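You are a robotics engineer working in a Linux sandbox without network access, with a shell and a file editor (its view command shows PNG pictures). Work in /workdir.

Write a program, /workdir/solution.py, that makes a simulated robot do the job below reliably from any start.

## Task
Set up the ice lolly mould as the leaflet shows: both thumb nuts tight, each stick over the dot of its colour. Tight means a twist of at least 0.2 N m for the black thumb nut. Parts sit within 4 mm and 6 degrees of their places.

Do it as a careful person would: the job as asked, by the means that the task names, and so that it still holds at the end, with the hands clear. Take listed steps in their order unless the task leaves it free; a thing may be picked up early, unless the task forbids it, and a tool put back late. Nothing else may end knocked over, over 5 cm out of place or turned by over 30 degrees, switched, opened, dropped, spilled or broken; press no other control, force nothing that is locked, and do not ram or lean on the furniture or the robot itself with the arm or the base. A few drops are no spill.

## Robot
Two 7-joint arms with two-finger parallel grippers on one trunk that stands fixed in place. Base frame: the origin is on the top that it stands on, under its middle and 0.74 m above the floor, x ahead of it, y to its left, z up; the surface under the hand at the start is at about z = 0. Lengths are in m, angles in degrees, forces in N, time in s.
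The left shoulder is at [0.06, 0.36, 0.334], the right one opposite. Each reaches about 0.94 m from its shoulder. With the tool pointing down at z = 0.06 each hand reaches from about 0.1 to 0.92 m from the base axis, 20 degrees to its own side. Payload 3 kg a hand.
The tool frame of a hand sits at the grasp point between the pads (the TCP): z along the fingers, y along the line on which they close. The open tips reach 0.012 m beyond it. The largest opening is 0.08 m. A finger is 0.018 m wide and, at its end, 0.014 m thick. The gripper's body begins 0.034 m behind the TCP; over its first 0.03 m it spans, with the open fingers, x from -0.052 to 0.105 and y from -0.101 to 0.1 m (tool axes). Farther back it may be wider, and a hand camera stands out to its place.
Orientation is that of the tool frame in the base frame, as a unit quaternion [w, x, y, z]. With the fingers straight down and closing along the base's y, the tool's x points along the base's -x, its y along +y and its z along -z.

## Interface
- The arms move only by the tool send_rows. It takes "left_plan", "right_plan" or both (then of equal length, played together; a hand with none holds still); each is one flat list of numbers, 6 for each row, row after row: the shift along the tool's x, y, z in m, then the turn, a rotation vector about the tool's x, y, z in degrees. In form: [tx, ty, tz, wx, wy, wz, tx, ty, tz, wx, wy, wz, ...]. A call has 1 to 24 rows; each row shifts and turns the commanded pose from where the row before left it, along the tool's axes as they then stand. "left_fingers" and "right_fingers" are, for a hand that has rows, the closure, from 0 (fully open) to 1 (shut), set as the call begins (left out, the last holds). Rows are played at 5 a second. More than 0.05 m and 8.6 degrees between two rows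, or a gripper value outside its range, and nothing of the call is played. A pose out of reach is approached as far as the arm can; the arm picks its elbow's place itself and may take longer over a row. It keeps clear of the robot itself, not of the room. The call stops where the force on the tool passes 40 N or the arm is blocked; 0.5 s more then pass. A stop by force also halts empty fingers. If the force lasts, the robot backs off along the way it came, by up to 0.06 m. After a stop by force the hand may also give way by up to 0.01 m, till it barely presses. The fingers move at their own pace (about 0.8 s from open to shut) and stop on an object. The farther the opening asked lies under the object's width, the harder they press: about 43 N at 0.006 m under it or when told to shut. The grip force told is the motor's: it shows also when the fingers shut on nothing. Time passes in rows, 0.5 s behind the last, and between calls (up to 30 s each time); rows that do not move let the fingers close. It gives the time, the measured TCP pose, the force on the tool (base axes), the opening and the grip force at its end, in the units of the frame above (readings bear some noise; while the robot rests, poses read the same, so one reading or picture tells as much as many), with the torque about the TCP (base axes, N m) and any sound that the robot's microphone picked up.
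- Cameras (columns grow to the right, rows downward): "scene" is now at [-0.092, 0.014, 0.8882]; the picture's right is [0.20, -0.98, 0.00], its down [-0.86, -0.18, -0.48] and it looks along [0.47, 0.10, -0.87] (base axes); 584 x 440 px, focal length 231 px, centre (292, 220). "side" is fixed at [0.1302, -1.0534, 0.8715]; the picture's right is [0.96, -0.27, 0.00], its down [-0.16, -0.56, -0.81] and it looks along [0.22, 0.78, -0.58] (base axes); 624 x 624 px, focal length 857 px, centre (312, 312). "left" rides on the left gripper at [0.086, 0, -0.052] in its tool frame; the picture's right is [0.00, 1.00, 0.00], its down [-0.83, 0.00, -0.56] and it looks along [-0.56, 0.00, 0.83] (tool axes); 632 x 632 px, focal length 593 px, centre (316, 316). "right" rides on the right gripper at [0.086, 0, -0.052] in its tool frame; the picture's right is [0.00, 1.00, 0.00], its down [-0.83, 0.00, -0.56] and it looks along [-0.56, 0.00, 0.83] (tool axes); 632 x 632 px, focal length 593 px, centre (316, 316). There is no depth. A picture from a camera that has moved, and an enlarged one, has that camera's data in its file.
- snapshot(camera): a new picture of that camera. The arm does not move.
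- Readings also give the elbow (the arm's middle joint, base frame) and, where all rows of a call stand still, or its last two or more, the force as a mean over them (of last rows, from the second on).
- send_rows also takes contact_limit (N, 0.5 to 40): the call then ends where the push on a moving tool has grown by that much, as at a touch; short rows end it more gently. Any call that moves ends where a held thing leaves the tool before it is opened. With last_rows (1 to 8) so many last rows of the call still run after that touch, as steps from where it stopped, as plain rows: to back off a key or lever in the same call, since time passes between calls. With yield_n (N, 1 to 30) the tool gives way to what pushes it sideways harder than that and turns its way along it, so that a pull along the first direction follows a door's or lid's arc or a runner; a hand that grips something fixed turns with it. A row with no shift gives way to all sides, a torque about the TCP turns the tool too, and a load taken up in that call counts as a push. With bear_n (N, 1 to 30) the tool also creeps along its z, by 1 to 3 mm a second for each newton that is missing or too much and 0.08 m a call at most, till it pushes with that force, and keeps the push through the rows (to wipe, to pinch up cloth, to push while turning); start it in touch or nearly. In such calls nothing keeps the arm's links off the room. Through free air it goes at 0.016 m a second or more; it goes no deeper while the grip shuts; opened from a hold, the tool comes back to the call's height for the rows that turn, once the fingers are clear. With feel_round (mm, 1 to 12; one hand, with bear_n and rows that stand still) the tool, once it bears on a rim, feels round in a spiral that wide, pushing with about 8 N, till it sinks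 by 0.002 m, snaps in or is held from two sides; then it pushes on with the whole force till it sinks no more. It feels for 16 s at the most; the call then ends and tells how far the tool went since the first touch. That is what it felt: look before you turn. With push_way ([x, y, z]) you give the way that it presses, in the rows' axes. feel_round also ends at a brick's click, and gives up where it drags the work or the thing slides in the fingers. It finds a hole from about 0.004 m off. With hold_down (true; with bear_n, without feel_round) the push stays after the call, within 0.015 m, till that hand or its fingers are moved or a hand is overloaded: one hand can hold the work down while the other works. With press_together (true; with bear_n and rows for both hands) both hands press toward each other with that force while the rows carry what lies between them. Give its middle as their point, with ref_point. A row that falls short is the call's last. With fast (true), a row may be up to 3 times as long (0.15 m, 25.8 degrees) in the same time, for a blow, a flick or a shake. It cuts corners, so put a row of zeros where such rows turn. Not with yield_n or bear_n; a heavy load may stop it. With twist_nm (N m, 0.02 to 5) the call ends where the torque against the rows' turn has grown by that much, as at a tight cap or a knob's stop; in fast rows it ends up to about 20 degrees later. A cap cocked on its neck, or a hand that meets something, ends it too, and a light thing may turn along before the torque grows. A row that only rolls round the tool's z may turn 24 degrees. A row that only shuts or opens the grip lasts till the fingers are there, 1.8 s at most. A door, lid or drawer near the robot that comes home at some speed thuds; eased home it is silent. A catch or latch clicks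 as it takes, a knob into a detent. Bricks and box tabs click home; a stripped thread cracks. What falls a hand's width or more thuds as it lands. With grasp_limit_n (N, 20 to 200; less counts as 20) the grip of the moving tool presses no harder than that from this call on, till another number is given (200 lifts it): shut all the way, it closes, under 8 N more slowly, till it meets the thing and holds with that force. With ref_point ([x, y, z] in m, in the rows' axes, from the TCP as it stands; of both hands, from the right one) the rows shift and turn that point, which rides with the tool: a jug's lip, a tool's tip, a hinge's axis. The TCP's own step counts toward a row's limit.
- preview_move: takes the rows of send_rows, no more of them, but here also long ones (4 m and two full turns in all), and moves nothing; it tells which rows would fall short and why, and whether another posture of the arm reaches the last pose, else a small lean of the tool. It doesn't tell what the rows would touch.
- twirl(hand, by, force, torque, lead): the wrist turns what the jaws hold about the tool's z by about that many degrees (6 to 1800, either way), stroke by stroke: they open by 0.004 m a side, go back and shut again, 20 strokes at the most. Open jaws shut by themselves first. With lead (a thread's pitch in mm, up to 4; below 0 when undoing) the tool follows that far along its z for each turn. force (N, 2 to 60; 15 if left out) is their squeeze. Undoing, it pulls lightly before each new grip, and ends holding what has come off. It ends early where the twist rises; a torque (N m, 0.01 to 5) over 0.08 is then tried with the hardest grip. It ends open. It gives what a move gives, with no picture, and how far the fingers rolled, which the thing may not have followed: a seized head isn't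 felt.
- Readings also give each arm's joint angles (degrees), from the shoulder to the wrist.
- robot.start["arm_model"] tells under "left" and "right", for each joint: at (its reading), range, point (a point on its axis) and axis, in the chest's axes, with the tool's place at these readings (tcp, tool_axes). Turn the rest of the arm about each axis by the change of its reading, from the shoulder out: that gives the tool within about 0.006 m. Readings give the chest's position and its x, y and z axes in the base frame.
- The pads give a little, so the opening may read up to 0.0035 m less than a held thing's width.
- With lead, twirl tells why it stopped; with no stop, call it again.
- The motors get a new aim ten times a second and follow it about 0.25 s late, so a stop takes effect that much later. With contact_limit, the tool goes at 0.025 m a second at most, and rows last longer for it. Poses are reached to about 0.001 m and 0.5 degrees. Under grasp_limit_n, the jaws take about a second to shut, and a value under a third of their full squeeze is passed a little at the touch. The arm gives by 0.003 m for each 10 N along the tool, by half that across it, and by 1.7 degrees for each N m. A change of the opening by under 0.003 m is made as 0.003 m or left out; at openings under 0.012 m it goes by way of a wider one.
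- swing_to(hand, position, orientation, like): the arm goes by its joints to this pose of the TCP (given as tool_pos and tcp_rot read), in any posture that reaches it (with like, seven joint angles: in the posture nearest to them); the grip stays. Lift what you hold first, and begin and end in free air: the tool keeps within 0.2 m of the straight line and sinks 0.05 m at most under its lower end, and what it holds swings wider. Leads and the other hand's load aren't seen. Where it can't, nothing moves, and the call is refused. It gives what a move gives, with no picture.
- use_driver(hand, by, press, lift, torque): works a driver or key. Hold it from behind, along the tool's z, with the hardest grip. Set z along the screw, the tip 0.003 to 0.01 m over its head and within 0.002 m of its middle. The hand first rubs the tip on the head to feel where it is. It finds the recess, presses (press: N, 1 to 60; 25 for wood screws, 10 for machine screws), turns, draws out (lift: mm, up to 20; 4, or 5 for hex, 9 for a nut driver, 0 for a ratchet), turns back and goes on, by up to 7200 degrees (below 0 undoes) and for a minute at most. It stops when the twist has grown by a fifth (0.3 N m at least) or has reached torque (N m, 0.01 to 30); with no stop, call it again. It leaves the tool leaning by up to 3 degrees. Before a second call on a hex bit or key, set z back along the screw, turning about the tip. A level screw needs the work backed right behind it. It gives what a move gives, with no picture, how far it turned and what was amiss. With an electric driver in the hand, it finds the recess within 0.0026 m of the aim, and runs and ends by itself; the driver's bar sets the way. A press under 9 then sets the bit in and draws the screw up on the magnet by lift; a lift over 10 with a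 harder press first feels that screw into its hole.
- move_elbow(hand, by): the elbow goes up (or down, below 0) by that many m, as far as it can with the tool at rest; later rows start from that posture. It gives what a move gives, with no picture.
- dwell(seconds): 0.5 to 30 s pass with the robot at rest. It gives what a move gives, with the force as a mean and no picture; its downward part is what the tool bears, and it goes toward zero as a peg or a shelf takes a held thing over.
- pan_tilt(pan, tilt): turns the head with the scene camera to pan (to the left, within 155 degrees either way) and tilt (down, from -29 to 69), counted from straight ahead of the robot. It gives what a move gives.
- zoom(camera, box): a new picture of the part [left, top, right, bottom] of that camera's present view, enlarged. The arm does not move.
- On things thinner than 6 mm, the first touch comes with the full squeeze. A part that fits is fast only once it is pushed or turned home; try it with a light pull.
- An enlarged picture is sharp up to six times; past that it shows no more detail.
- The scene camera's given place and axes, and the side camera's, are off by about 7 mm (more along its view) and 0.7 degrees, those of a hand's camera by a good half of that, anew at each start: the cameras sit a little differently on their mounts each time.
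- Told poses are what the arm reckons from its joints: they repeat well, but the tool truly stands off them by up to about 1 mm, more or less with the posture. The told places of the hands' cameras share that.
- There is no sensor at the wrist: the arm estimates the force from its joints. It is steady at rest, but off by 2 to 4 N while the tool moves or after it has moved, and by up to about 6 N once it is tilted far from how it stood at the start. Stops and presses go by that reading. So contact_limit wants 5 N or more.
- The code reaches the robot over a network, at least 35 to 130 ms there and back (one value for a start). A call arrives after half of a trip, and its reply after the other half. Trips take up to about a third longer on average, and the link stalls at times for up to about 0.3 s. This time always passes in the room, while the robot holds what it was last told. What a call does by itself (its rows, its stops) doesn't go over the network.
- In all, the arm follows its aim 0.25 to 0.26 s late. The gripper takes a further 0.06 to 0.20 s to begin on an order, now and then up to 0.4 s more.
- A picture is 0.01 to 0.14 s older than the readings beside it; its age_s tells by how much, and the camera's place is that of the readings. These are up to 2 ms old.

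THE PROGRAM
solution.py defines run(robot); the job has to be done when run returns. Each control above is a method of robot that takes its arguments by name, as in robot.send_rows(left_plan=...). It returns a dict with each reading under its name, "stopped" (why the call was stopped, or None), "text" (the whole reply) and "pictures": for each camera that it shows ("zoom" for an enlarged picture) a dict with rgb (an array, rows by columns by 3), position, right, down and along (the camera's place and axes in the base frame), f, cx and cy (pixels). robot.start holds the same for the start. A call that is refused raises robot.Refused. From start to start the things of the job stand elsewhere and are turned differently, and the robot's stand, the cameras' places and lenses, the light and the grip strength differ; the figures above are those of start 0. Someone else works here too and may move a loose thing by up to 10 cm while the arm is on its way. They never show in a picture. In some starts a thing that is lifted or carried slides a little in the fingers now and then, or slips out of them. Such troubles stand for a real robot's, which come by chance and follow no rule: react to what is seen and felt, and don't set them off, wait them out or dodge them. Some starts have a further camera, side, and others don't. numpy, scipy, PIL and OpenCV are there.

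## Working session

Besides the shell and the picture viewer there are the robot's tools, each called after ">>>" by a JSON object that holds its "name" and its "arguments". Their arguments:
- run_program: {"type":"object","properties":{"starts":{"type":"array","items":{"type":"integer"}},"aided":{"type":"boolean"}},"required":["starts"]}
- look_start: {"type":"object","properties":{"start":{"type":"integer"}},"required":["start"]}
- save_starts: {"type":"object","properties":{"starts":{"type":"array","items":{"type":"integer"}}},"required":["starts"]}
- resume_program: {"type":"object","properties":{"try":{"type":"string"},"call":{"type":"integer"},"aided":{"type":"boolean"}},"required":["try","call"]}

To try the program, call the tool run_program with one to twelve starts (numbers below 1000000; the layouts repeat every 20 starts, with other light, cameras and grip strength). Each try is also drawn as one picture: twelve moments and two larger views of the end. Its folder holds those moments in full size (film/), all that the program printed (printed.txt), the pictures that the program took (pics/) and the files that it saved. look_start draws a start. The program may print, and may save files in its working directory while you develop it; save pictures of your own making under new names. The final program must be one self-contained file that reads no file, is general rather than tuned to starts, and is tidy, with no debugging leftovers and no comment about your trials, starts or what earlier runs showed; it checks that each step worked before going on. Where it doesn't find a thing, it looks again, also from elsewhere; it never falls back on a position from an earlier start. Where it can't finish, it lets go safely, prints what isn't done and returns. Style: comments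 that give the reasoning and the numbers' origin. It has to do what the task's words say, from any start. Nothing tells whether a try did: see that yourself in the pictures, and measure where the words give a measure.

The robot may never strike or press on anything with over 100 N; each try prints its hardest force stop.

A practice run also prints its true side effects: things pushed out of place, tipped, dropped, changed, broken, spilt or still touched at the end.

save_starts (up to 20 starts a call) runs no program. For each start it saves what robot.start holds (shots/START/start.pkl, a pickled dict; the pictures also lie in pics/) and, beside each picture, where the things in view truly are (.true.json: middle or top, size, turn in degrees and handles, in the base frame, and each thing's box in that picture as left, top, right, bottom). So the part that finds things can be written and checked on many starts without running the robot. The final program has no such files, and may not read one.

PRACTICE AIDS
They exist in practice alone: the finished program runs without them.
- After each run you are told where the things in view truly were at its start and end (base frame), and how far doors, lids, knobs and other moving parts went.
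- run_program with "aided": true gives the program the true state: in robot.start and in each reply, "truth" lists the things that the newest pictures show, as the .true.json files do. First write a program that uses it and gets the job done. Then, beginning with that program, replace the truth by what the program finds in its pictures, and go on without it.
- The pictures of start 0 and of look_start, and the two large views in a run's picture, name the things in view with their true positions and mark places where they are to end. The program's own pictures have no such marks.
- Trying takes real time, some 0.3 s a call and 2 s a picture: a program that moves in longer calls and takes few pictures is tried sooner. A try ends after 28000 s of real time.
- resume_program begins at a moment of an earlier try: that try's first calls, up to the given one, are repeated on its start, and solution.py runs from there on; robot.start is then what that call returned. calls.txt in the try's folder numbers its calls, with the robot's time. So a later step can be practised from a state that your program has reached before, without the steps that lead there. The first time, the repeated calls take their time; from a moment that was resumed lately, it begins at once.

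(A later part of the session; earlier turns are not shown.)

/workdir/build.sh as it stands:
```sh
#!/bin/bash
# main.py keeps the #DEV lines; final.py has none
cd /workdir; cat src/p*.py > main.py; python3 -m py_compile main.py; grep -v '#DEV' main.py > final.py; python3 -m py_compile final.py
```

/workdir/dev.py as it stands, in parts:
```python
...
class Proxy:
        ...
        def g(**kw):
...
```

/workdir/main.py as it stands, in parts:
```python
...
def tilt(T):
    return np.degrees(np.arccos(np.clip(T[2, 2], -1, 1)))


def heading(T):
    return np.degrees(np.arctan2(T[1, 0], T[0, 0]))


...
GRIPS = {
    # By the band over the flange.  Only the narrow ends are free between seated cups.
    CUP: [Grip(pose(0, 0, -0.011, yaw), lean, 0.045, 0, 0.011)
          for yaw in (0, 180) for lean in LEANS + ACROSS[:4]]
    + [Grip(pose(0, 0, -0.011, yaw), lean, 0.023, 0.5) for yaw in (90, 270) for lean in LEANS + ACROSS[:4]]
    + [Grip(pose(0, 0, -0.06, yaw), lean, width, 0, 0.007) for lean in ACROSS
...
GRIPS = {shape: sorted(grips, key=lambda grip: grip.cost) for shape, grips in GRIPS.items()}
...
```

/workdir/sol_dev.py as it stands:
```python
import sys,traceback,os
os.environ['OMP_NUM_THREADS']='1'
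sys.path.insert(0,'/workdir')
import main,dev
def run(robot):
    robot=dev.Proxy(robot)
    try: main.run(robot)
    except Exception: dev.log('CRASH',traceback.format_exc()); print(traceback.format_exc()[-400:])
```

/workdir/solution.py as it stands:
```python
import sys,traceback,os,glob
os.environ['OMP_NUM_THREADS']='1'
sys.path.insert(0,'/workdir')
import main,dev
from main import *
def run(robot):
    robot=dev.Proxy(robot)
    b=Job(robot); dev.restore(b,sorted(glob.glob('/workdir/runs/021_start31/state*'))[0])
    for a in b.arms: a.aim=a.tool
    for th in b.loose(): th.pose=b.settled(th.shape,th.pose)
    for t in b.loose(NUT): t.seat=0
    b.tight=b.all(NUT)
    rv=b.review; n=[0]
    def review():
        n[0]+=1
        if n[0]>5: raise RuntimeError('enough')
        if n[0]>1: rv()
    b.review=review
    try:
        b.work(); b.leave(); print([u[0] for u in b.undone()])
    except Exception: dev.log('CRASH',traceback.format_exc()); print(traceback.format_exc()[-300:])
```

```bash
cd /workdir && sed -n 268,332p src/p7_job.py; ./build.sh; export OMP_NUM_THREADS=1; python3 -c "
import main as m
print([(round(m.heading(g.at)),round(m.tilt(g.at)),g.lean) for g in m.GRIPS[m.NUT] if not g.cost])"; cp sol_dev.py solution.py; df -h . | tail -1; du -sh runs
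```

```text
            self.lose(thing)
            raise Trouble(f"the {thing.shape.name} does not sit in its place")

    def note_seated(self):
        """Count those parts as seated that a search has found in their places."""
        for thing in self.loose():
            shape = thing.shape
            for seat in self.seats(shape):
                off = min(norm(apply(thing.pose, shape.solids[0]) - apply(goal, shape.solids[0]), axis=1).max()
                          for goal in seat.goals(shape))
                if shape is NUT:        # anywhere along its stud
                    off = norm((thing.pose - seat.pose)[:3, 3] * (1, 1, 0.25))
                if off < TOLERANCE:
                    thing.pose, thing.seat = seat.pose, seat.index

    def last_look(self):
        """Check the whole mould from both sides.  The nuts keep the bar on, and the bar the cups in."""
        middle = apply(self.frame.pose, (0, 0, BAR_Z))
        arm = min(self.arms, key=lambda arm: abs(norm(middle - arm.shoulder) - 0.5))
        views = [self.view_of(arm, middle, heading(self.frame.pose) + side, 0.31) for side in (90, -90)]
        views = [view for view in views if view] or self.overhead()
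        self.see_base(self.frame, views)
        for thing in self.seated(NUT, *STICKS.values()):
            self.confirm(thing, views)

    def undone(self):
        """What is left to do, in the leaflet's order, each with the step that does it."""
        left = []
        for shape, count in COUNTS.items():
            if shape is NUT:
                left += [("a thumb nut is not tight", self.tighten, nut)
                         for nut in self.seated(NUT) if nut not in self.tight]
            left += [(f"a {shape.name} is not in its place", self.advance, shape)] * (count - len(self.seated(shape)))
        return left

    def lift(self, arm):
        """Bring a hand up from among the things, in short steps that the arm can make."""
        if not arm.held and arm.read("finger_force") > 5:
            arm.fingers(arm.gap + RELEASE)
        clutter = self.clutter()
        for _ in range(5):
            if arm.aim[2, 3] > CARRY_Z + (arm.held.shape.depth if arm.held else 0):
                return
            up = above(arm.aim, 0.035)
            steps = [up, arm.aim @ pose(z=-0.035), pose(*0.025 * unit(up[:2, 3] - arm.shoulder[:2])) @ up]
            steps.sort(key=lambda step: self.reach(arm, [step], arm.gap, clutter)[1] is None)
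            arm.line(next(filter(arm.can_go, steps), arm.aim), 0.05)

    def work(self):
        """Do step after step.  After a trouble, look again and go on from what is seen."""
        surveys, troubles, fewest, fresh = 0, 0, np.inf, False
        # Without a trouble there are 17 steps; a detour adds one.
        for _ in range(80):
            try:
                if not fresh:
                    self.robot.tag = 'review' if self.ends else 'survey'  #DEV
                    for arm in self.arms:
                        self.lift(arm)
                    if self.ends:
                        self.review()
                    else:
                        surveys += 1
                        self.survey(surveys - 1)
                    self.note_seated()
                fresh = False
[(0, 0, 0), (15, 0, 0), (30, 0, 0), (45, 0, 0), (60, 0, 0), (75, 0, 0), (90, 0, 0), (105, 0, 0), (120, 0, 0), (135, 0, 0), (150, 0, 0), (165, 0, 0), (180, 0, 0), (-165, 0, 0), (-150, 0, 0), (-135, 0, 0), (-120, 0, 0), (-105, 0, 0), (-90, 0, 0), (-75, 0, 0), (-60, 0, 0), (-45, 0, 0), (-30, 0, 0), (-15, 0, 0)]
/dev/vda        252G  5.9G   76G   8% /
4.4G	runs
```

```bash
cd /workdir && cat solution.py && ls runs | tail -3
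```

```text
import sys,traceback,os
os.environ['OMP_NUM_THREADS']='1'
sys.path.insert(0,'/workdir')
import main,dev
def run(robot):
    robot=dev.Proxy(robot)
    try: main.run(robot)
    except Exception: dev.log('CRASH',traceback.format_exc()); print(traceback.format_exc()[-400:])
021_start31
022_start31
023_start31
```

>>> {"name": "run_program", "arguments": {"starts": [43,45,51,56,57,58], "aided": true}}

```text
start 43: the program ran to its end; ended at 698 s after 400 calls; force stops 0; side effects: none; picture: runs/024_start43/film.png
truly, at the start (base frame, m): lolly mould frame middle [0.22, 0.016, 0.056], turned 16.0 degrees; lolly mould cup middle [0.33, 0.531, 0.041], turned 74.0 degrees; lolly stick middle [0.335, -0.237, 0.055], turned -84.0 degrees; lolly mould cup middle [0.285, 0.33, 0.045], turned -90.0 degrees; lolly stick middle [0.408, -0.169, 0.055], turned -84.0 degrees; lolly mould cup middle [0.438, -0.046, 0.041], turned -154.0 degrees; lolly stick middle [0.341, -0.296, 0.055], turned -84.0 degrees; lolly mould cup middle [0.224, 0.158, 0.041], turned -101.0 degrees; lolly stick middle [0.415, -0.228, 0.055], turned -84.0 degrees; lolly mould cup middle [0.405, 0.33, 0.045], turned -90.0 degrees; lolly stick middle [0.421, -0.288, 0.055], turned -84.0 degrees; lolly mould cup middle [0.458, 0.023, 0.041], turned -110.0 degrees; lolly stick middle [0.329, -0.177, 0.055], turned -84.0 degrees; stick guide bar middle [0.328, -0.361, 0.034], turned 6.0 degrees; black thumb nut middle [0.226, -0.201, 0.028], turned -84.0 degrees; black thumb nut middle [0.234, -0.28, 0.028], turned -84.0 degrees
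truly, at the end (base frame, m): lolly mould frame middle [0.22, 0.016, 0.056], turned 16.0 degrees; lolly mould cup middle [0.306, 0.042, 0.05], turned -163.0 degrees; lolly stick middle [0.335, -0.237, 0.055], turned -84.0 degrees; lolly mould cup middle [0.238, 0.022, 0.05], turned 16.0 degrees; lolly stick middle [0.408, -0.169, 0.055], turned -84.0 degrees; lolly mould cup middle [0.272, 0.031, 0.05], turned -164.0 degrees; lolly stick middle [0.341, -0.296, 0.055], turned -84.0 degrees; lolly mould cup middle [0.203, 0.011, 0.05], turned 16.0 degrees; lolly stick middle [0.415, -0.228, 0.055], turned -84.0 degrees; lolly mould cup middle [0.168, 0.001, 0.05], turned 16.0 degrees; lolly stick middle [0.421, -0.288, 0.055], turned -84.0 degrees; lolly mould cup middle [0.483, 0.122, 0.012], turned -98.0 degrees; lolly stick middle [0.329, -0.177, 0.055], turned -84.0 degrees; stick guide bar middle [0.328, -0.361, 0.034], turned 6.0 degrees; black thumb nut middle [0.226, -0.201, 0.028], turned -84.0 degrees; black thumb nut middle [0.234, -0.28, 0.028], turned -84.0 degrees
Trouble: the cup slipped out of the fingers.
Trouble: no hand gets at the cup.
Trouble: no hand gets at the cup.
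Trouble: no hand gets at the cup.
Trouble: no hand gets at the cup.
Trouble: no hand gets at the cup.
Trouble: no hand gets at the cup.
Trouble: no hand gets at the cup.
Trouble: no hand gets at the cup.
Not done: a cup is not in its place; a guide bar is not in its place; a thumb nut is not in its place; a thumb nut is not in its place; a pink stick is not in its place; a pink stick is not in its place; a yellow stick is not in its place; a yellow stick is not in its place; a green stick is not in its place; a green stick is not in its place.

start 45: the program ran to its end; ended at 1143 s after 567 calls; force stops 0; side effects: none; picture: runs/024_start45/film.png
truly, at the start (base frame, m): lolly mould frame middle [0.201, 0.149, 0.056], turned -172.0 degrees; lolly mould cup middle [0.263, 0.37, 0.041], turned 160.0 degrees; lolly stick middle [0.312, -0.087, 0.055], turned -89.0 degrees; lolly mould cup middle [0.307, 0.528, 0.045], turned -90.0 degrees; lolly stick middle [0.391, -0.025, 0.055], turned -89.0 degrees; lolly mould cup middle [0.466, 0.212, 0.041], turned -124.0 degrees; lolly stick middle [0.314, -0.147, 0.055], turned -89.0 degrees; lolly stick middle [0.392, -0.085, 0.055], turned -89.0 degrees; lolly mould cup middle [0.356, 0.332, 0.041], turned -120.0 degrees; lolly stick middle [0.394, -0.145, 0.055], turned -89.0 degrees; lolly mould cup middle [0.321, 0.687, 0.041], turned -168.0 degrees; lolly stick middle [0.311, -0.027, 0.055], turned -89.0 degrees; stick guide bar middle [0.295, -0.21, 0.034], turned 1.0 degrees; black thumb nut middle [0.207, -0.042, 0.028], turned -89.0 degrees; black thumb nut middle [0.208, -0.122, 0.028], turned -89.0 degrees; lolly leaflet middle [0.629, 0.225, 0.133], turned -90.0 degrees
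truly, at the end (base frame, m): lolly mould frame middle [0.201, 0.147, 0.056], turned -173.0 degrees; lolly mould cup middle [0.147, 0.141, 0.05], turned -173.0 degrees; lolly stick middle [0.312, -0.087, 0.055], turned -89.0 degrees; lolly mould cup middle [0.254, 0.153, 0.05], turned -173.0 degrees; lolly stick middle [0.391, -0.025, 0.055], turned -89.0 degrees; lolly mould cup middle [0.218, 0.149, 0.05], turned -173.0 degrees; lolly stick middle [0.314, -0.147, 0.055], turned -89.0 degrees; lolly mould cup middle [0.112, 0.135, 0.05], turned 7.0 degrees; lolly stick middle [0.392, -0.085, 0.055], turned -89.0 degrees; lolly mould cup middle [0.182, 0.145, 0.05], turned 7.0 degrees; lolly stick middle [0.394, -0.145, 0.055], turned -89.0 degrees; lolly mould cup middle [0.289, 0.158, 0.05], turned -173.0 degrees; lolly stick middle [0.311, -0.027, 0.055], turned -89.0 degrees; stick guide bar middle [0.201, 0.147, 0.095], turned 7.0 degrees; black thumb nut middle [0.207, -0.042, 0.028], turned -89.0 degrees; black thumb nut middle [0.326, 0.162, 0.107], turned -15.0 degrees
Trouble: send_rows was refused: row 1 steps farther than a row can; nothing moved.
Trouble: send_rows was refused: row 1 steps farther than a row can; nothing moved.
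Trouble: send_rows was refused: row 1 steps farther than a row can; nothing moved.
Trouble: send_rows was refused: row 1 steps farther than a row can; nothing moved.
Trouble: send_rows was refused: row 1 steps farther than a row can; nothing moved.
Trouble: send_rows was refused: row 1 steps farther than a row can; nothing moved.
Trouble: send_rows was refused: row 1 steps farther than a row can; nothing moved.
Trouble: send_rows was refused: row 1 steps farther than a row can; nothing moved.
Not done: a thumb nut is not tight; a thumb nut is not in its place; a pink stick is not in its place; a pink stick is not in its place; a yellow stick is not in its place; a yellow stick is not in its place; a green stick is not in its place; a green stick is not in its place.

start 51: the program ran to its end; ended at 1524 s after 732 calls; force stops 0; side effects: none; picture: runs/024_start51/film.png
truly, at the start (base frame, m): lolly mould frame middle [0.262, -0.105, 0.056], turned -149.0 degrees; lolly mould cup middle [0.094, 0.103, 0.041], turned 73.0 degrees; lolly stick middle [0.345, -0.382, 0.055], turned -85.0 degrees; lolly mould cup middle [0.146, 0.222, 0.041], turned -40.0 degrees; lolly stick middle [0.419, -0.315, 0.055], turned -85.0 degrees; lolly mould cup middle [0.377, 0.065, 0.041], turned 177.0 degrees; lolly stick middle [0.35, -0.441, 0.055], turned -85.0 degrees; lolly mould cup middle [0.548, 0.319, 0.041], turned 20.0 degrees; lolly stick middle [0.425, -0.375, 0.055], turned -85.0 degrees; lolly mould cup middle [0.237, 0.44, 0.041], turned -58.0 degrees; lolly stick middle [0.43, -0.435, 0.055], turned -85.0 degrees; lolly mould cup middle [0.382, 0.423, 0.041], turned 158.0 degrees; lolly stick middle [0.34, -0.322, 0.055], turned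 -85.0 degrees; stick guide bar middle [0.335, -0.506, 0.034], turned 5.0 degrees; black thumb nut middle [0.236, -0.344, 0.028], turned -85.0 degrees; black thumb nut middle [0.243, -0.423, 0.028], turned -85.0 degrees
truly, at the end (base frame, m): lolly mould frame middle [0.262, -0.104, 0.056], turned -149.0 degrees; lolly mould cup middle [0.308, -0.077, 0.05], turned 31.0 degrees; lolly stick middle [0.345, -0.382, 0.055], turned -85.0 degrees; lolly mould cup middle [0.277, -0.095, 0.05], turned 31.0 degrees; lolly stick middle [0.419, -0.315, 0.055], turned -85.0 degrees; lolly mould cup middle [0.339, -0.059, 0.05], turned 31.0 degrees; lolly stick middle [0.35, -0.441, 0.055], turned -85.0 degrees; lolly mould cup middle [0.246, -0.114, 0.05], turned 31.0 degrees; lolly stick middle [0.425, -0.375, 0.055], turned -85.0 degrees; lolly mould cup middle [0.216, -0.132, 0.05], turned 30.0 degrees; lolly stick middle [0.43, -0.435, 0.055], turned -85.0 degrees; lolly mould cup middle [0.185, -0.15, 0.05], turned 31.0 degrees; lolly stick middle [0.34, -0.322, 0.055], turned -85.0 degrees; stick guide bar middle [0.261, -0.105, 0.095], turned 31.0 degrees; black thumb nut middle [0.153, -0.168, 0.107], turned -104.0 degrees; black thumb nut middle [0.371, -0.04, 0.107], turned 115.0 degrees
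Trouble: the right arm fell short: None.
Trouble: send_rows was refused: row 1 steps farther than a row can; nothing moved.
Trouble: send_rows was refused: row 1 steps farther than a row can; nothing moved.
Trouble: send_rows was refused: row 1 steps farther than a row can; nothing moved.
Trouble: send_rows was refused: row 1 steps farther than a row can; nothing moved.
Trouble: send_rows was refused: row 1 steps farther than a row can; nothing moved.
Trouble: send_rows was refused: row 1 steps farther than a row can; nothing moved.
Trouble: send_rows was refused: row 1 steps farther than a row can; nothing moved.
Trouble: send_rows was refused: row 1 steps farther than a row can; nothing moved.
Trouble: send_rows was refused: row 1 steps farther than a row can; nothing moved.
Not done: a thumb nut is not tight; a pink stick is not in its place; a pink stick is not in its place; a yellow stick is not in its place; a yellow stick is not in its place; a green stick is not in its place; a green stick is not in its place.

start 56: the program ran to its end; ended at 1419 s after 590 calls; force stops 0; side effects: none; picture: runs/024_start56/film.png
truly, at the start (base frame, m): lolly mould frame middle [0.365, -0.234, 0.056], turned -87.0 degrees; lolly mould cup middle [0.328, 0.297, 0.041], turned 128.0 degrees; lolly stick middle [0.286, -0.542, 0.055], turned -100.0 degrees; lolly mould cup middle [0.108, -0.102, 0.041], turned -159.0 degrees; lolly stick middle [0.376, -0.497, 0.055], turned -100.0 degrees; lolly mould cup middle [0.236, -0.124, 0.041], turned -8.0 degrees; lolly stick middle [0.275, -0.601, 0.055], turned -100.0 degrees; lolly mould cup middle [0.355, 0.16, 0.045], turned -90.0 degrees; lolly stick middle [0.365, -0.556, 0.055], turned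 -100.0 degrees; lolly mould cup middle [0.207, -0.193, 0.041], turned -82.0 degrees; lolly stick middle [0.354, -0.615, 0.055], turned -100.0 degrees; lolly mould cup middle [0.173, -0.116, 0.041], turned -10.0 degrees; lolly stick middle [0.297, -0.483, 0.055], turned -100.0 degrees; stick guide bar middle [0.245, -0.659, 0.034], turned -10.0 degrees; black thumb nut middle [0.191, -0.477, 0.028], turned -100.0 degrees; black thumb nut middle [0.177, -0.555, 0.028], turned -100.0 degrees
truly, at the end (base frame, m): lolly mould frame middle [0.365, -0.233, 0.056], turned -87.0 degrees; lolly mould cup middle [0.361, -0.143, 0.05], turned 93.0 degrees; lolly stick middle [0.286, -0.542, 0.055], turned -100.0 degrees; lolly mould cup middle [0.37, -0.322, 0.05], turned -87.0 degrees; lolly stick middle [0.376, -0.497, 0.055], turned -100.0 degrees; lolly mould cup middle [0.363, -0.179, 0.05], turned 93.0 degrees; lolly stick middle [0.275, -0.601, 0.055], turned -100.0 degrees; lolly mould cup middle [0.365, -0.215, 0.05], turned -87.0 degrees; lolly stick middle [0.365, -0.556, 0.055], turned -100.0 degrees; lolly mould cup middle [0.367, -0.251, 0.05], turned 93.0 degrees; lolly stick middle [0.354, -0.615, 0.055], turned -100.0 degrees; lolly mould cup middle [0.368, -0.287, 0.05], turned 93.0 degrees; lolly stick middle [0.297, -0.483, 0.055], turned -100.0 degrees; stick guide bar middle [0.365, -0.232, 0.095], turned 93.0 degrees; black thumb nut middle [0.191, -0.477, 0.028], turned -100.0 degrees; black thumb nut middle [0.359, -0.107, 0.107], turned -62.0 degrees
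Trouble: the right arm has no clear way.
Trouble: send_rows was refused: row 1 steps farther than a row can; nothing moved.
Trouble: send_rows was refused: row 1 steps farther than a row can; nothing moved.
Trouble: send_rows was refused: row 1 steps farther than a row can; nothing moved.
Trouble: send_rows was refused: row 1 steps farther than a row can; nothing moved.
Trouble: send_rows was refused: row 1 steps farther than a row can; nothing moved.
Trouble: send_rows was refused: row 1 steps farther than a row can; nothing moved.
Trouble: send_rows was refused: row 1 steps farther than a row can; nothing moved.
Not done: a thumb nut is not tight; a thumb nut is not in its place; a pink stick is not in its place; a pink stick is not in its place; a yellow stick is not in its place; a yellow stick is not in its place; a green stick is not in its place; a green stick is not in its place.

start 57: the program ran to its end; ended at 2109 s after 905 calls; force stops 0; side effects: none; picture: runs/024_start57/film.png
truly, at the start (base frame, m): lolly mould frame middle [0.31, 0.219, 0.056], turned 0.0 degrees; lolly stick middle [0.287, -0.036, 0.055], turned -67.0 degrees; lolly mould cup middle [0.267, 0.718, 0.041], turned 66.0 degrees; lolly stick middle [0.337, 0.05, 0.055], turned -67.0 degrees; lolly mould cup middle [0.3, 0.485, 0.045], turned -90.0 degrees; lolly stick middle [0.31, -0.091, 0.055], turned -67.0 degrees; lolly mould cup middle [0.42, 0.645, 0.045], turned -90.0 degrees; lolly stick middle [0.36, -0.005, 0.055], turned -67.0 degrees; lolly mould cup middle [0.42, 0.565, 0.045], turned -90.0 degrees; lolly stick middle [0.384, -0.061, 0.055], turned -67.0 degrees; lolly mould cup middle [0.42, 0.485, 0.045], turned -90.0 degrees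; lolly stick middle [0.263, 0.019, 0.055], turned -67.0 degrees; stick guide bar middle [0.316, -0.157, 0.034], turned 23.0 degrees; black thumb nut middle [0.172, -0.033, 0.028], turned -67.0 degrees; black thumb nut middle [0.202, -0.107, 0.028], turned -67.0 degrees; lolly leaflet middle [0.607, 0.191, 0.133], turned -89.0 degrees
truly, at the end (base frame, m): lolly mould frame middle [0.308, 0.215, 0.056], turned 2.0 degrees; lolly mould cup middle [0.218, 0.212, 0.05], turned 2.0 degrees; lolly stick middle [0.287, -0.036, 0.055], turned -67.0 degrees; lolly mould cup middle [0.29, 0.215, 0.05], turned 2.0 degrees; lolly stick middle [0.337, 0.05, 0.055], turned -67.0 degrees; lolly mould cup middle [0.254, 0.213, 0.05], turned -178.0 degrees; lolly stick middle [0.31, -0.091, 0.055], turned -67.0 degrees; lolly mould cup middle [0.326, 0.216, 0.05], turned -177.0 degrees; lolly stick middle [0.36, -0.005, 0.055], turned -67.0 degrees; lolly mould cup middle [0.397, 0.218, 0.05], turned -178.0 degrees; lolly stick middle [0.384, -0.061, 0.055], turned -67.0 degrees; lolly mould cup middle [0.361, 0.217, 0.05], turned -178.0 degrees; lolly stick middle [0.263, 0.019, 0.055], turned -67.0 degrees; stick guide bar middle [0.308, 0.215, 0.095], turned -178.0 degrees; black thumb nut middle [0.182, 0.21, 0.107], turned -82.0 degrees; black thumb nut middle [0.434, 0.22, 0.107], turned 5.0 degrees
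Trouble: the cup slipped out of the fingers.
Trouble: send_rows was refused: row 1 steps farther than a row can; nothing moved.
Trouble: send_rows was refused: row 1 steps farther than a row can; nothing moved.
Trouble: send_rows was refused: row 1 steps farther than a row can; nothing moved.
Trouble: send_rows was refused: row 1 steps farther than a row can; nothing moved.
Trouble: send_rows was refused: row 1 steps farther than a row can; nothing moved.
Trouble: send_rows was refused: row 1 steps farther than a row can; nothing moved.
Trouble: send_rows was refused: row 1 steps farther than a row can; nothing moved.
Trouble: send_rows was refused: row 1 steps farther than a row can; nothing moved.
Trouble: send_rows was refused: row 1 steps farther than a row can; nothing moved.
Trouble: send_rows was refused: row 1 steps farther than a row can; nothing moved.
Trouble: send_rows was refused: row 1 steps farther than a row can; nothing moved.
Trouble: send_rows was refused: row 1 steps farther than a row can; nothing moved.
Trouble: send_rows was refused: row 1 steps farther than a row can; nothing moved.
Trouble: send_rows was refused: row 1 steps farther than a row can; nothing moved.
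Not done: a thumb nut is not tight; a pink stick is not in its place; a pink stick is not in its place; a yellow stick is not in its place; a yellow stick is not in its place; a green stick is not in its place; a green stick is not in its place.

start 58: the program ran to its end; ended at 4095 s after 1537 calls; force stops 0; side effects: none; picture: runs/024_start58/film.png
truly, at the start (base frame, m): lolly mould frame middle [0.16, -0.134, 0.056], turned 3.0 degrees; lolly mould cup middle [0.411, -0.007, 0.041], turned -44.0 degrees; lolly stick middle [0.355, -0.364, 0.055], turned -89.0 degrees; lolly mould cup middle [0.204, 0.024, 0.041], turned 3.0 degrees; lolly stick middle [0.434, -0.302, 0.055], turned -89.0 degrees; lolly mould cup middle [0.113, 0.238, 0.041], turned 6.0 degrees; lolly stick middle [0.356, -0.424, 0.055], turned -89.0 degrees; lolly mould cup middle [0.426, 0.407, 0.041], turned -178.0 degrees; lolly stick middle [0.435, -0.362, 0.055], turned -89.0 degrees; lolly mould cup middle [0.328, -0.029, 0.041], turned -77.0 degrees; lolly stick middle [0.436, -0.422, 0.055], turned -89.0 degrees; lolly mould cup middle [0.43, -0.146, 0.041], turned 112.0 degrees; lolly stick middle [0.354, -0.304, 0.055], turned -89.0 degrees; stick guide bar middle [0.337, -0.487, 0.034], turned 1.0 degrees; black thumb nut middle [0.249, -0.319, 0.028], turned -89.0 degrees; black thumb nut middle [0.25, -0.399, 0.028], turned -89.0 degrees
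truly, at the end (base frame, m): lolly mould frame middle [0.161, -0.133, 0.056], turned 4.0 degrees; lolly mould cup middle [0.143, -0.134, 0.05], turned 4.0 degrees; lolly stick middle [0.179, -0.131, 0.09], turned -175.0 degrees; lolly mould cup middle [0.214, -0.129, 0.05], turned 4.0 degrees; lolly stick middle [0.107, -0.136, 0.09], turned -177.0 degrees; lolly mould cup middle [0.072, -0.139, 0.05], turned -176.0 degrees; lolly stick middle [0.143, -0.133, 0.09], turned 4.0 degrees; lolly mould cup middle [0.25, -0.127, 0.05], turned -176.0 degrees; lolly stick middle [0.071, -0.138, 0.09], turned -177.0 degrees; lolly mould cup middle [0.107, -0.136, 0.05], turned 4.0 degrees; lolly stick middle [0.215, -0.13, 0.09], turned 4.0 degrees; lolly mould cup middle [0.178, -0.132, 0.05], turned 4.0 degrees; lolly stick middle [0.251, -0.126, 0.09], turned -176.0 degrees; stick guide bar middle [0.161, -0.132, 0.095], turned 4.0 degrees; black thumb nut middle [0.035, -0.141, 0.107], turned -78.0 degrees; black thumb nut middle [0.287, -0.124, 0.107], turned 164.0 degrees
Trouble: the frame is not where it was.
Trouble: the guide bar slipped out of the fingers.
Trouble: send_rows was refused: row 1 steps farther than a row can; nothing moved.
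Trouble: send_rows was refused: row 1 steps farther than a row can; nothing moved.
Trouble: send_rows was refused: row 1 steps farther than a row can; nothing moved.
Trouble: send_rows was refused: row 1 steps farther than a row can; nothing moved.
Trouble: send_rows was refused: row 1 steps farther than a row can; nothing moved.
Trouble: send_rows was refused: row 1 steps farther than a row can; nothing moved.
Trouble: send_rows was refused: row 1 steps farther than a row can; nothing moved.
Trouble: send_rows was refused: row 1 steps farther than a row can; nothing moved.
Trouble: send_rows was refused: row 1 steps farther than a row can; nothing moved.
Trouble: send_rows was refused: row 1 steps farther than a row can; nothing moved.
Trouble: send_rows was refused: row 1 steps farther than a row can; nothing moved.
The mould is set up, and both nuts are tight.
```

```bash
cd /workdir; ./tr 024
```

```text
== runs/024_start43
1 #128 [PLAN cup right 0.0 0.0 0 0 3] the cup slipped out of the fingers
1 #245 [PLAN cup left 2.8 0.0 0 0 5] no hand gets at the cup
7 #265 [] no hand gets at the cup
== runs/024_start45
1 #294 [TIGHTEN right 3.4 150 [  64.   19.   -1.  118.    0.   43. -140.]] send_rows was refused: row 1 steps farther than a row can; nothing moved
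1 #329 [TIGHTEN right 3.4 150 [  65.   19.   -1.  119.    1.   43. -140.]] send_rows was refused: row 1 steps farther than a row can; nothing moved
1 #362 [TIGHTEN right 3.4 150 [  65.   19.   -1.  118.    1.   43. -140.]] send_rows was refused: row 1 steps farther than a row can; nothing moved
1 #399 [TIGHTEN right 3.4 150 [ 65.  19.  -1. 118.   1.  43. -50.]] send_rows was refused: row 1 steps farther than a row can; nothing moved
1 #436 [TIGHTEN right 3.4 150 [ 66.  19.  -2. 119.   1.  43. -50.]] send_rows was refused: row 1 steps farther than a row can; nothing moved
1 #483 [TIGHTEN right 3.4 150 [  61.   19.    2.  119.   -1.   43. -184.]] send_rows was refused: row 1 steps farther than a row can; nothing moved
1 #522 [TIGHTEN right 3.4 150 [  61.   18.    2.  119.   -1.   43. -184.]] send_rows was refused: row 1 steps farther than a row can; nothing moved
1 #555 [TIGHTEN right 3.4 150 [  62.   18.    1.  119.   -1.   43. -184.]] send_rows was refused: row 1 steps farther than a row can; nothing moved
== runs/024_start51
1 #214 [PLAN cup right 5.0 2.3 -20 0 1] the right arm fell short: None
1 #357 [TIGHTEN left 4.8 150 [ 82.  11.  -3. 129.   1.  39. -40.]] send_rows was refused: row 1 steps farther than a row can; nothing moved
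1 #463 [TIGHTEN left 3.4 150 [ 51.   7.   1. 136.  -0.  37.  84.]] send_rows was refused: row 1 steps farther than a row can; nothing moved
1 #510 [TIGHTEN left 3.4 150 [ 49.   7.   4. 136.  -1.  37.  68.]] send_rows was refused: row 1 steps farther than a row can; nothing moved
1 #545 [TIGHTEN left 3.4 150 [ 48.   7.   5. 136.  -1.  37.  84.]] send_rows was refused: row 1 steps farther than a row can; nothing moved
1 #580 [TIGHTEN left 3.4 150 [ 47.   7.   5. 136.  -1.  37.  84.]] send_rows was refused: row 1 steps farther than a row can; nothing moved
1 #615 [TIGHTEN left 3.4 150 [ 48.   7.   5. 136.  -1.  37.  84.]] send_rows was refused: row 1 steps farther than a row can; nothing moved
2 #650 [TIGHTEN left 3.4 150 [ 47.   7.   5. 136.  -1.  37.  84.]] send_rows was refused: row 1 steps farther than a row can; nothing moved
1 #720 [TIGHTEN left 3.4 150 [ 48.   7.   5. 136.  -1.  37.  84.]] send_rows was refused: row 1 steps farther than a row can; nothing moved
== runs/024_start56
1 #256 [PLAN thumb nut right 4.1 1.3 20 0 0] the right arm has no clear way
2 #337 [TIGHTEN right 3.3 150 [  40.  -10.   -0.  157.   -0.   33. -188.]] send_rows was refused: row 1 steps farther than a row can; nothing moved
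2 #422 [TIGHTEN right 3.3 150 [  40.  -10.    0.  157.    0.   33. -128.]] send_rows was refused: row 1 steps farther than a row can; nothing moved
2 #499 [TIGHTEN right 3.3 150 [  40.  -10.    0.  157.    0.   33. -158.]] send_rows was refused: row 1 steps farther than a row can; nothing moved
1 #580 [TIGHTEN right 3.3 150 [  39.  -10.    1.  157.    0.   33. -158.]] send_rows was refused: row 1 steps farther than a row can; nothing moved
== runs/024_start57
1 #88 [PLAN cup left 0.0 0.3 0 0 5] the cup slipped out of the fingers
1 #369 [TIGHTEN left 3.4 150 [ 27.  -8.  -7. 155.  -2.  33.  52.]] send_rows was refused: row 1 steps farther than a row can; nothing moved
2 #414 [TIGHTEN left 3.4 150 [ 19.  -8.   2. 155.   0.  33. -10.]] send_rows was refused: row 1 steps farther than a row can; nothing moved
1 #480 [TIGHTEN left 3.4 150 [ 19.  -8.   1. 155.   0.  33. -10.]] send_rows was refused: row 1 steps farther than a row can; nothing moved
1 #513 [TIGHTEN left 3.4 150 [ 19.  -8.   2. 155.   0.  33. -10.]] send_rows was refused: row 1 steps farther than a row can; nothing moved
1 #546 [TIGHTEN left 3.4 150 [ 19.  -8.   1. 155.   0.  33. -10.]] send_rows was refused: row 1 steps farther than a row can; nothing moved
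1 #635 [TIGHTEN right 6.9 150 [ 79.  19.  -2. 118.   1.  43. -72.]] send_rows was refused: row 1 steps farther than a row can; nothing moved
1 #681 [TIGHTEN right 6.6 150 [ 76.  19.   2. 118.  -1.  43. -72.]] send_rows was refused: row 1 steps farther than a row can; nothing moved
1 #715 [TIGHTEN right 6.7 150 [ 80.  18.  -2. 119.   1.  43. -74.]] send_rows was refused: row 1 steps farther than a row can; nothing moved
1 #750 [TIGHTEN right 6.5 150 [ 79.  18.  -1. 119.   0.  43. -59.]] send_rows was refused: row 1 steps farther than a row can; nothing moved
1 #784 [TIGHTEN right 6.4 150 [ 78.  18.  -0. 119.   0.  43. -74.]] send_rows was refused: row 1 steps farther than a row can; nothing moved
1 #818 [TIGHTEN right 6.2 150 [ 78.  18.   0. 119.  -0.  42. -59.]] send_rows was refused: row 1 steps farther than a row can; nothing moved
1 #852 [TIGHTEN right 6.1 150 [ 77.  18.   0. 120.  -0.  42. -74.]] send_rows was refused: row 1 steps farther than a row can; nothing moved
1 #886 [TIGHTEN right 6.1 150 [ 77.  18.   1. 120.  -0.  42. -59.]] send_rows was refused: row 1 steps farther than a row can; nothing moved
== runs/024_start58
1 #260 [PLAN guide bar right 6.3 4.3 30 0 0] the frame is not where it was
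1 #261 [] the guide bar slipped out of the fingers
2 #376 [TIGHTEN left 3.4 150 [ 66.  11.  -1. 130.   0.  39.  -6.]] send_rows was refused: row 1 steps farther than a row can; nothing moved
2 #457 [TIGHTEN left 3.4 150 [ 68.  11.  -3. 130.   1.  39. -52.]] send_rows was refused: row 1 steps farther than a row can; nothing moved
2 #533 [TIGHTEN left 3.4 150 [ 62.  11.   3. 131.  -1.  39.  70.]] send_rows was refused: row 1 steps farther than a row can; nothing moved
1 #741 [TIGHTEN left 25.7 30 [ 11.  50.  85. 132. -61.  61.  32.]] send_rows was refused: row 1 steps farther than a row can; nothing moved
1 #844 [TIGHTEN left 25.7 30 [ 11.  50.  84. 132. -61.  61.  32.]] send_rows was refused: row 1 steps farther than a row can; nothing moved
1 #962 [TIGHTEN left 25.8 30 [ 11.  50.  84. 132. -61.  61.  32.]] send_rows was refused: row 1 steps farther than a row can; nothing moved
1 #1038 [TIGHTEN left 25.7 30 [ 11.  50.  84. 132. -61.  61.  32.]] send_rows was refused: row 1 steps farther than a row can; nothing moved
1 #1176 [TIGHTEN left 25.6 30 [ 11.  50.  85. 132. -61.  61.  32.]] send_rows was refused: row 1 steps farther than a row can; nothing moved
```

```bash
cd /workdir && cat off.py; grep -n -e TIGHTEN -e wound runs/024_start57/log.txt | head -40
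```

```text
"""offline helpers"""
import pickle,glob,time,sys,re
from main import *
import main
np.set_printoptions(precision=3,suppress=True,linewidth=170)
def sub(f,a,b):
    s=open(f).read(); assert s.count(a)>=1,(f,a); open(f,'w').write(s.replace(a,b))
class FakeRobot:
    Refused=Exception
    def __init__(s,run): s.start=pickle.load(open(f'{run}/start.pkl','rb'))
def load(b,f):
    r=pickle.load(open(f,'rb')); h=r['hand']; b.arms[0].readings.update(r['read'])
    v=View(list(r['pictures'].values())[0],{'left':b.arms[0],'right':b.arms[1]}.get(h)); v.truth=r.get('truth'); v.file=f; v.raw=list(r['pictures'].values())[0]['rgb']; return v
def views(b,run,tag): return [load(b,f) for f in sorted(glob.glob(f'{run}/snap*_{tag}.pkl'))]
def fmt(T): return '(%.1f %.1f %.1f y%.1f t%.1f)'%(*(T[:3,3]*1000),np.degrees(np.arctan2(T[1,0],T[0,0])),tilt(T))
def draw(v,items,scale=1,blockers=()):
    im=cv2.resize(v.raw,None,fx=scale,fy=scale,interpolation=cv2.INTER_CUBIC)
    for sh,T in items:
        p,w=v.edges(sh,T,blockers)
        for u in (v.project(apply(T,p))+0.5)*scale-0.5: cv2.circle(im,tuple(np.rint(u).astype(int).tolist()),0 if scale<2 else 1,(255,0,0),-1)
    return im[::-1,::-1].copy() if v.arm else im
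def show(ims,cols=3,f='v/a.png'):
    h=max(i.shape[0] for i in ims); w=max(i.shape[1] for i in ims); M=np.zeros((h*((len(ims)+cols-1)//cols),w*cols,3),'u1')
    for k,i in enumerate(ims): M[k//cols*h:k//cols*h+i.shape[0],k%cols*w:k%cols*w+i.shape[1]]=i
    cv2.imwrite(f,M[...,::-1])
def terr(T,truth,name):
    d=[np.array(t['centre'][:2])-T[:2,3] for t in truth if t['name'].endswith(name)]
    return round(1000*min(map(norm,d)),1) if d else None
def resurvey(run):
    """repeat the survey's reckoning on the saved pictures of a run"""
    b=Job(FakeRobot(run)); A=views(b,run,'survey')+views(b,run,'scene')+views(b,run,'frame'); sc=[v for v in A if not v.arm][0]; A=[v for v in A if v.arm]
    V=[v for v in A if v.tool[2,3]>.45]
    b.things=[Thing(LEAFLET,find_leaflet(sc,V))]
    b.frame=Thing(FRAME,level(best_fit(FRAME,V,pose(),UNCALIBRATED,b.blockers()),0)); b.things.append(b.frame); W=[]
    for a in b.arms[::-1]:
        L=[v for v in A if v.arm is a and v not in V]+[None]*4; b.view_of=lambda *x:L.pop(0)
        W+=b.calibrate(a,[v for v in V if v.arm is a],0)
    b.read_dots(W)
    b.ends=b.table_ends(V); b.find_boards(V); return b,V,sc
import dev
def at(run,n):
    """job state as last saved before call n, and the view of call n"""
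    run=glob.glob(f'runs/{run:03d}_*')[0] if isinstance(run,int) else run
    b=Job(FakeRobot(run)); dev.restore(b,[f for f in sorted(glob.glob(run+'/state*')) if int(f[-8:-4])<=n][-1])
    return b,load(b,glob.glob(f'{run}/snap{n:04d}_*')[0])
477:TIGHTEN left 3.4 150 [ 27.  -8.  -7. 155.  -2.  33.  52.]
502:wound 1200 None
531:TIGHTEN left 3.4 150 [ 19.  -8.   2. 155.   0.  33. -10.]
557:wound 1050 the twist at the wrist rose to the torque asked for
586:TIGHTEN left 3.4 150 [ 19.  -8.   2. 155.   0.  33. -10.]
600:wound 150 the twist at the wrist rose to the torque asked for
629:TIGHTEN left 3.4 150 [ 19.  -8.   1. 155.   0.  33. -10.]
643:wound 150 the twist at the wrist rose to the torque asked for
672:TIGHTEN left 3.4 150 [ 19.  -8.   2. 155.   0.  33. -10.]
686:wound 150 the twist at the wrist rose to the torque asked for
715:TIGHTEN left 3.4 150 [ 19.  -8.   1. 155.   0.  33. -10.]
729:wound 150 the twist at the wrist rose to the torque asked for
758:TIGHTEN left 3.4 150 [ 19.  -8.   1. 155.   0.  33.  96.]
772:wound 150 the twist at the wrist rose to the torque asked for
781:wound 150 the twist at the wrist rose to the torque asked for
830:TIGHTEN right 6.9 150 [ 79.  19.  -2. 118.   1.  43. -72.]
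855:wound 1200 None
888:TIGHTEN right 6.6 150 [ 76.  19.   2. 118.  -1.  43. -72.]
911:wound 1050 the twist at the wrist rose to the torque asked for
944:TIGHTEN right 6.7 150 [ 80.  18.  -2. 119.   1.  43. -74.]
955:wound 150 the twist at the wrist rose to the torque asked for
988:TIGHTEN right 6.5 150 [ 79.  18.  -1. 119.   0.  43. -59.]
1000:wound 150 the twist at the wrist rose to the torque asked for
1033:TIGHTEN right 6.4 150 [ 78.  18.  -0. 119.   0.  43. -74.]
1044:wound 150 the twist at the wrist rose to the torque asked for
1077:TIGHTEN right 6.2 150 [ 78.  18.   0. 119.  -0.  42. -59.]
1088:wound 150 the twist at the wrist rose to the torque asked for
1121:TIGHTEN right 6.1 150 [ 77.  18.   0. 120.  -0.  42. -74.]
1132:wound 150 the twist at the wrist rose to the torque asked for
1165:TIGHTEN right 6.1 150 [ 77.  18.   1. 120.  -0.  42. -59.]
1176:wound 150 the twist at the wrist rose to the torque asked for
```

```bash
cd /workdir && W=200 ./ln 024_start57 343 372 ; W=200 ./ln 024_start57 392 415
```

```text
#343 604.6 rows l  p[0.4373 0.2169 0.1656] F[0.9 0.3 2.1] g0.0357/0.0 q[24 -7 -3 155 -1 31 -84]
#344 605.4 rows l  p[0.4372 0.2167 0.1653] F[1.0 0.3 1.9] g0.0357/0.1 q[24 -7 -3 155 -1 31 -84]
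base guide bar (310.2 218.9 99.0 y0.2 t0.0) (310.4 218.7 98.9 y0.1 t0.1) 0.94
base frame (310.4 218.7 0.0 y0.1 t0.0) (310.3 218.9 -0.1 y0.2 t0.0) 0.97
sits thumb nut (0.2 -0.2 -0.5 y-0.7 t2.1) 1.0 0.9
TIGHTEN left 3.4 150 [ 27.  -8.  -7. 155.  -2.  33.  52.]
#346 607.6 rows l {'lim': 200 'fingers': 0.475} p[0.4372 0.2167 0.1653] F[1.0 0.1 1.9] g0.0418/0.1 q[24 -7 -3 155 -1 31 -84]
#347 611.6 swing_to l  p[0.4368 0.2193 0.1736] F[0.4 0.1 2.2] g0.0418/0.1 q[23 -8 -2 155 0 33 51]
#348 612.4 rows l  p[0.4368 0.2193 0.1735] F[0.5 0.1 2.1] g0.0418/0.0 q[23 -8 -2 155 -1 33 51]
base guide bar (310.3 218.9 99.0 y0.2 t0.0) (310.5 218.7 99.0 y0.3 t0.0) 0.98
base frame (310.5 218.7 0.0 y0.3 t0.0) (310.6 218.9 -0.2 y0.2 t0.1) 0.92
#350 613.6 rows l  p[0.4367 0.2193 0.1339] F[1.8 -0.7 1.3] g0.0418/0.0 q[23 -2 -2 156 0 26 51]
#351 615.4 rows l {'contact_limit': 8} p[0.4368 0.2195 0.1142] F[1.7 0.2 1.9] g0.0418/0.0 q[23 2 -2 156 0 22 50]
#352 624.2 twirl l {'by': 150 'torque': 0.32 'lead': 1.25} p[0.4364 0.2196 0.1137] F[2.0 -1.0 1.8] g0.0414/0.0 q[16 2 4 156 0 22 -99] !! fingers rolled: 150.0 strokes: 2
#353 626.4 rows l  p[0.4362 0.2192 0.1135] F[2.1 0.4 2.2] g0.0414/0.0 q[21 2 0 156 -1 22 52]
#354 634.8 twirl l {'by': 150 'torque': 0.32 'lead': 1.25} p[0.4368 0.22 0.1139] F[0.6 -1.1 0.7] g0.0403/0.1 q[14 2 6 156 -1 22 -99] !! fingers rolled: 150.0 strokes: 2
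#355 637.0 rows l  p[0.4368 0.2194 0.1136] F[1.6 0.4 1.6] g0.0403/0.1 q[19 2 2 156 0 22 51]
#356 645.4 twirl l {'by': 150 'torque': 0.32 'lead': 1.25} p[0.4366 0.2198 0.1131] F[1.3 0.2 1.4] g0.0419/0.1 q[12 2 8 156 -1 22 -98] !! fingers rolled: 150.0 strokes: 2
#357 647.6 rows l  p[0.4366 0.2192 0.1139] F[1.9 0.1 2.3] g0.0419/0.1 q[17 2 3 156 -1 22 52]
#358 655.8 twirl l {'by': 150 'torque': 0.32 'lead': 1.25} p[0.4369 0.22 0.1131] F[1.3 -0.7 1.0] g0.0414/0.0 q[11 2 9 156 0 22 -99] !! fingers rolled: 150.0 strokes: 2
#359 658.0 rows l  p[0.4361 0.219 0.1146] F[1.5 -0.8 1.3] g0.0414/0.1 q[16 2 4 156 -1 21 52]
#360 666.4 twirl l {'by': 150 'torque': 0.32 'lead': 1.25} p[0.4366 0.2214 0.1148] F[0.2 0.6 1.6] g0.0386/0.1 q[10 2 10 156 -2 21 -98] !! fingers rolled: 150.0 strokes: 2
#361 668.6 rows l  p[0.4373 0.2198 0.1136] F[1.0 -0.3 2.3] g0.0386/0.0 q[15 2 5 156 0 22 51]
#362 677.0 twirl l {'by': 150 'torque': 0.32 'lead': 1.25} p[0.4362 0.2191 0.1132] F[0.7 -0.6 1.7] g0.0418/0.0 q[9 2 11 156 -1 22 -98] !! fingers rolled: 150.0 strokes: 2
#363 679.4 rows l  p[0.4366 0.2186 0.1137] F[1.6 -0.8 1.2] g0.0418/0.0 q[15 2 6 156 0 22 51]
#364 687.9 twirl l {'by': 150 'torque': 0.32 'lead': 1.25} p[0.4367 0.2199 0.1132] F[1.4 0.5 1.5] g0.0411/0.0 q[8 2 12 156 -1 22 -99] !! fingers rolled: 150.0 strokes: 2
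#365 690.1 rows l  p[0.4374 0.2191 0.1143] F[1.6 1.3 1.9] g0.0411/0.1 q[14 2 6 156 -1 22 52]
#366 698.5 twirl l {'by': 150 'torque': 0.32 'lead': 1.25} p[0.4365 0.2195 0.1134] F[1.2 0.6 0.7] g0.0386/0.0 q[8 2 12 156 -1 22 -98] !! fingers rolled: 150.0 strokes: 2
#367 699.9 rows l  p[0.4365 0.2195 0.154] F[0.1 -0.1 2.8] g0.0386/0.1 q[8 -5 12 156 2 29 -101]
wound 1200 None
#368 700.8 rows l  p[0.4366 0.2193 0.1541] F[-0.1 -0.2 2.9] g0.0386/0.0 q[8 -5 12 156 2 29 -101]
base guide bar (310.6 218.9 99.0 y0.2 t0.0) (310.7 218.6 99.2 y0.1 t0.1) 0.98
base frame (310.7 218.6 0.0 y0.1 t0.0) (310.2 218.1 -0.5 y0.5 t0.1) 0.98
 REFUSED rows row 1 steps farther than a row can; nothing moved {}
TROUBLE rows was refused: row 1 steps farther than a row can; nothing moved
#370 704.0 swing_to l  p[0.3219 0.5698 0.5288] F[1.7 2.0 3.1] g0.0386/0.1 q[-26 -19 -1 109 -18 120 -32]
#371 704.8 rows l  p[0.3221 0.5699 0.5288] F[1.0 1.7 3.9] g0.0386/0.0 q[-26 -20 -1 109 -17 120 -32]
#392 744.2 swing_to r  p[0.2361 -0.844 0.3174] F[0.2 -0.1 0.9] g0.0397/0.1 q[30 -16 -95 116 -16 75 1]
#393 746.6 swing_to l  p[0.4985 0.5406 0.2793] F[3.1 0.0 1.9] g0.0416/0.0 q[22 -12 -44 136 -7 54 -5]
#394 748.7 swing_to l  p[0.4363 0.2202 0.1738] F[1.7 -0.6 1.8] g0.0416/0.0 q[19 -8 2 156 0 33 -9]
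#395 749.5 rows l  p[0.4365 0.2204 0.1741] F[1.7 -0.5 1.8] g0.0416/0.1 q[19 -8 1 156 0 33 -9]
base guide bar (310.7 219.1 99.0 y0.5 t0.0) (310.8 218.8 99.2 y0.2 t0.0) 0.99
base frame (310.8 218.8 0.0 y0.2 t0.0) (310.5 219.1 0.5 y0.4 t0.0) 0.98
#397 750.7 rows l  p[0.4364 0.22 0.1341] F[1.4 -0.1 2.1] g0.0416/0.1 q[19 -2 2 156 0 25 -9]
#398 752.5 rows l {'contact_limit': 8} p[0.4363 0.2202 0.1138] F[2.5 -0.2 0.9] g0.0416/0.0 q[19 2 2 156 -1 22 -9]
#399 761.3 twirl l {'by': 150 'torque': 0.32 'lead': 1.25} p[0.4371 0.2198 0.1134] F[0.3 1.4 1.9] g0.0386/0.1 q[12 2 8 156 -1 22 -159] !! fingers rolled: 150.0 strokes: 2
#400 763.5 rows l  p[0.4365 0.2193 0.1148] F[1.5 -0.8 0.8] g0.0386/0.0 q[17 2 4 156 -1 22 -8]
#401 772.5 twirl l {'by': 150 'torque': 0.32 'lead': 1.25} p[0.4372 0.2192 0.1135] F[1.0 0.0 1.3] g0.0413/0.0 q[11 2 10 156 -1 22 -159] !! fingers rolled: 150.0 strokes: 2
#402 774.7 rows l  p[0.4364 0.2201 0.1144] F[1.2 0.0 1.0] g0.0413/0.2 q[15 2 5 156 -1 22 -8]
#403 783.1 twirl l {'by': 150 'torque': 0.32 'lead': 1.25} p[0.4367 0.2192 0.1136] F[2.1 -0.6 1.8] g0.0413/0.1 q[9 2 11 156 -2 22 -158] !! fingers rolled: 150.0 strokes: 2
#404 785.3 rows l  p[0.4365 0.2203 0.1138] F[1.1 -0.2 0.5] g0.0413/0.1 q[14 2 6 156 -1 22 -8]
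#405 794.0 twirl l {'by': 150 'torque': 0.32 'lead': 1.25} p[0.4376 0.2192 0.1135] F[1.2 1.1 1.1] g0.0387/0.1 q[8 2 12 156 -1 22 -158] !! fingers rolled: 150.0 strokes: 2
#406 796.3 rows l  p[0.4363 0.2193 0.1148] F[2.6 0.3 1.0] g0.0387/0.0 q[13 2 7 156 -1 22 -8]
#407 804.7 twirl l {'by': 150 'torque': 0.32 'lead': 1.25} p[0.438 0.2194 0.1142] F[0.8 0.5 0.5] g0.0413/0.0 q[7 2 13 156 -1 22 -159] !! fingers rolled: 150.0 strokes: 2
#408 806.9 rows l  p[0.4367 0.2203 0.114] F[1.9 1.5 1.0] g0.0413/0.0 q[13 2 8 156 -1 22 -8]
#409 815.4 twirl l {'by': 150 'torque': 0.32 'lead': 1.25} p[0.4385 0.2195 0.1139] F[2.0 -0.1 2.3] g0.0413/0.1 q[7 2 13 156 -1 22 -158] !! fingers rolled: 150.0 strokes: 2
#410 817.6 rows l  p[0.4364 0.2203 0.1137] F[1.1 -0.7 0.3] g0.0413/0.1 q[12 2 8 156 -2 22 -8]
#411 832.2 twirl l {'by': 150 'torque': 0.32 'lead': 1.25} p[0.4371 0.2198 0.1133] F[1.1 -0.9 0.8] g0.0387/0.1 q[9 2 11 156 -1 22 -86] !! fingers rolled: 64.0 strokes: 3 stopped: the twist at the wris
#412 833.6 rows l  p[0.437 0.2195 0.1537] F[1.5 -1.3 0.5] g0.0387/0.1 q[10 -5 11 156 2 29 -88]
wound 1050 the twist at the wrist rose to the torque asked for
#413 834.4 rows l  p[0.4371 0.2195 0.1535] F[1.5 -1.3 0.5] g0.0387/0.1 q[10 -5 11 156 2 29 -88]
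base guide bar (310.5 219.1 99.0 y0.4 t0.0) (310.9 218.4 99.1 y-0.0 t0.1) 0.92
base frame (310.9 218.4 0.0 y-0.0 t0.0) (310.7 218.3 0.3 y0.4 t0.1) 1.0
 REFUSED rows row 1 steps farther than a row can; nothing moved {}
TROUBLE rows was refused: row 1 steps farther than a row can; nothing moved
#415 837.7 swing_to l  p[0.392 0.6203 0.529] F[2.2 1.1 1.6] g0.0387/0.0 q[-18 -4 -11 94 -18 120 -33]
```

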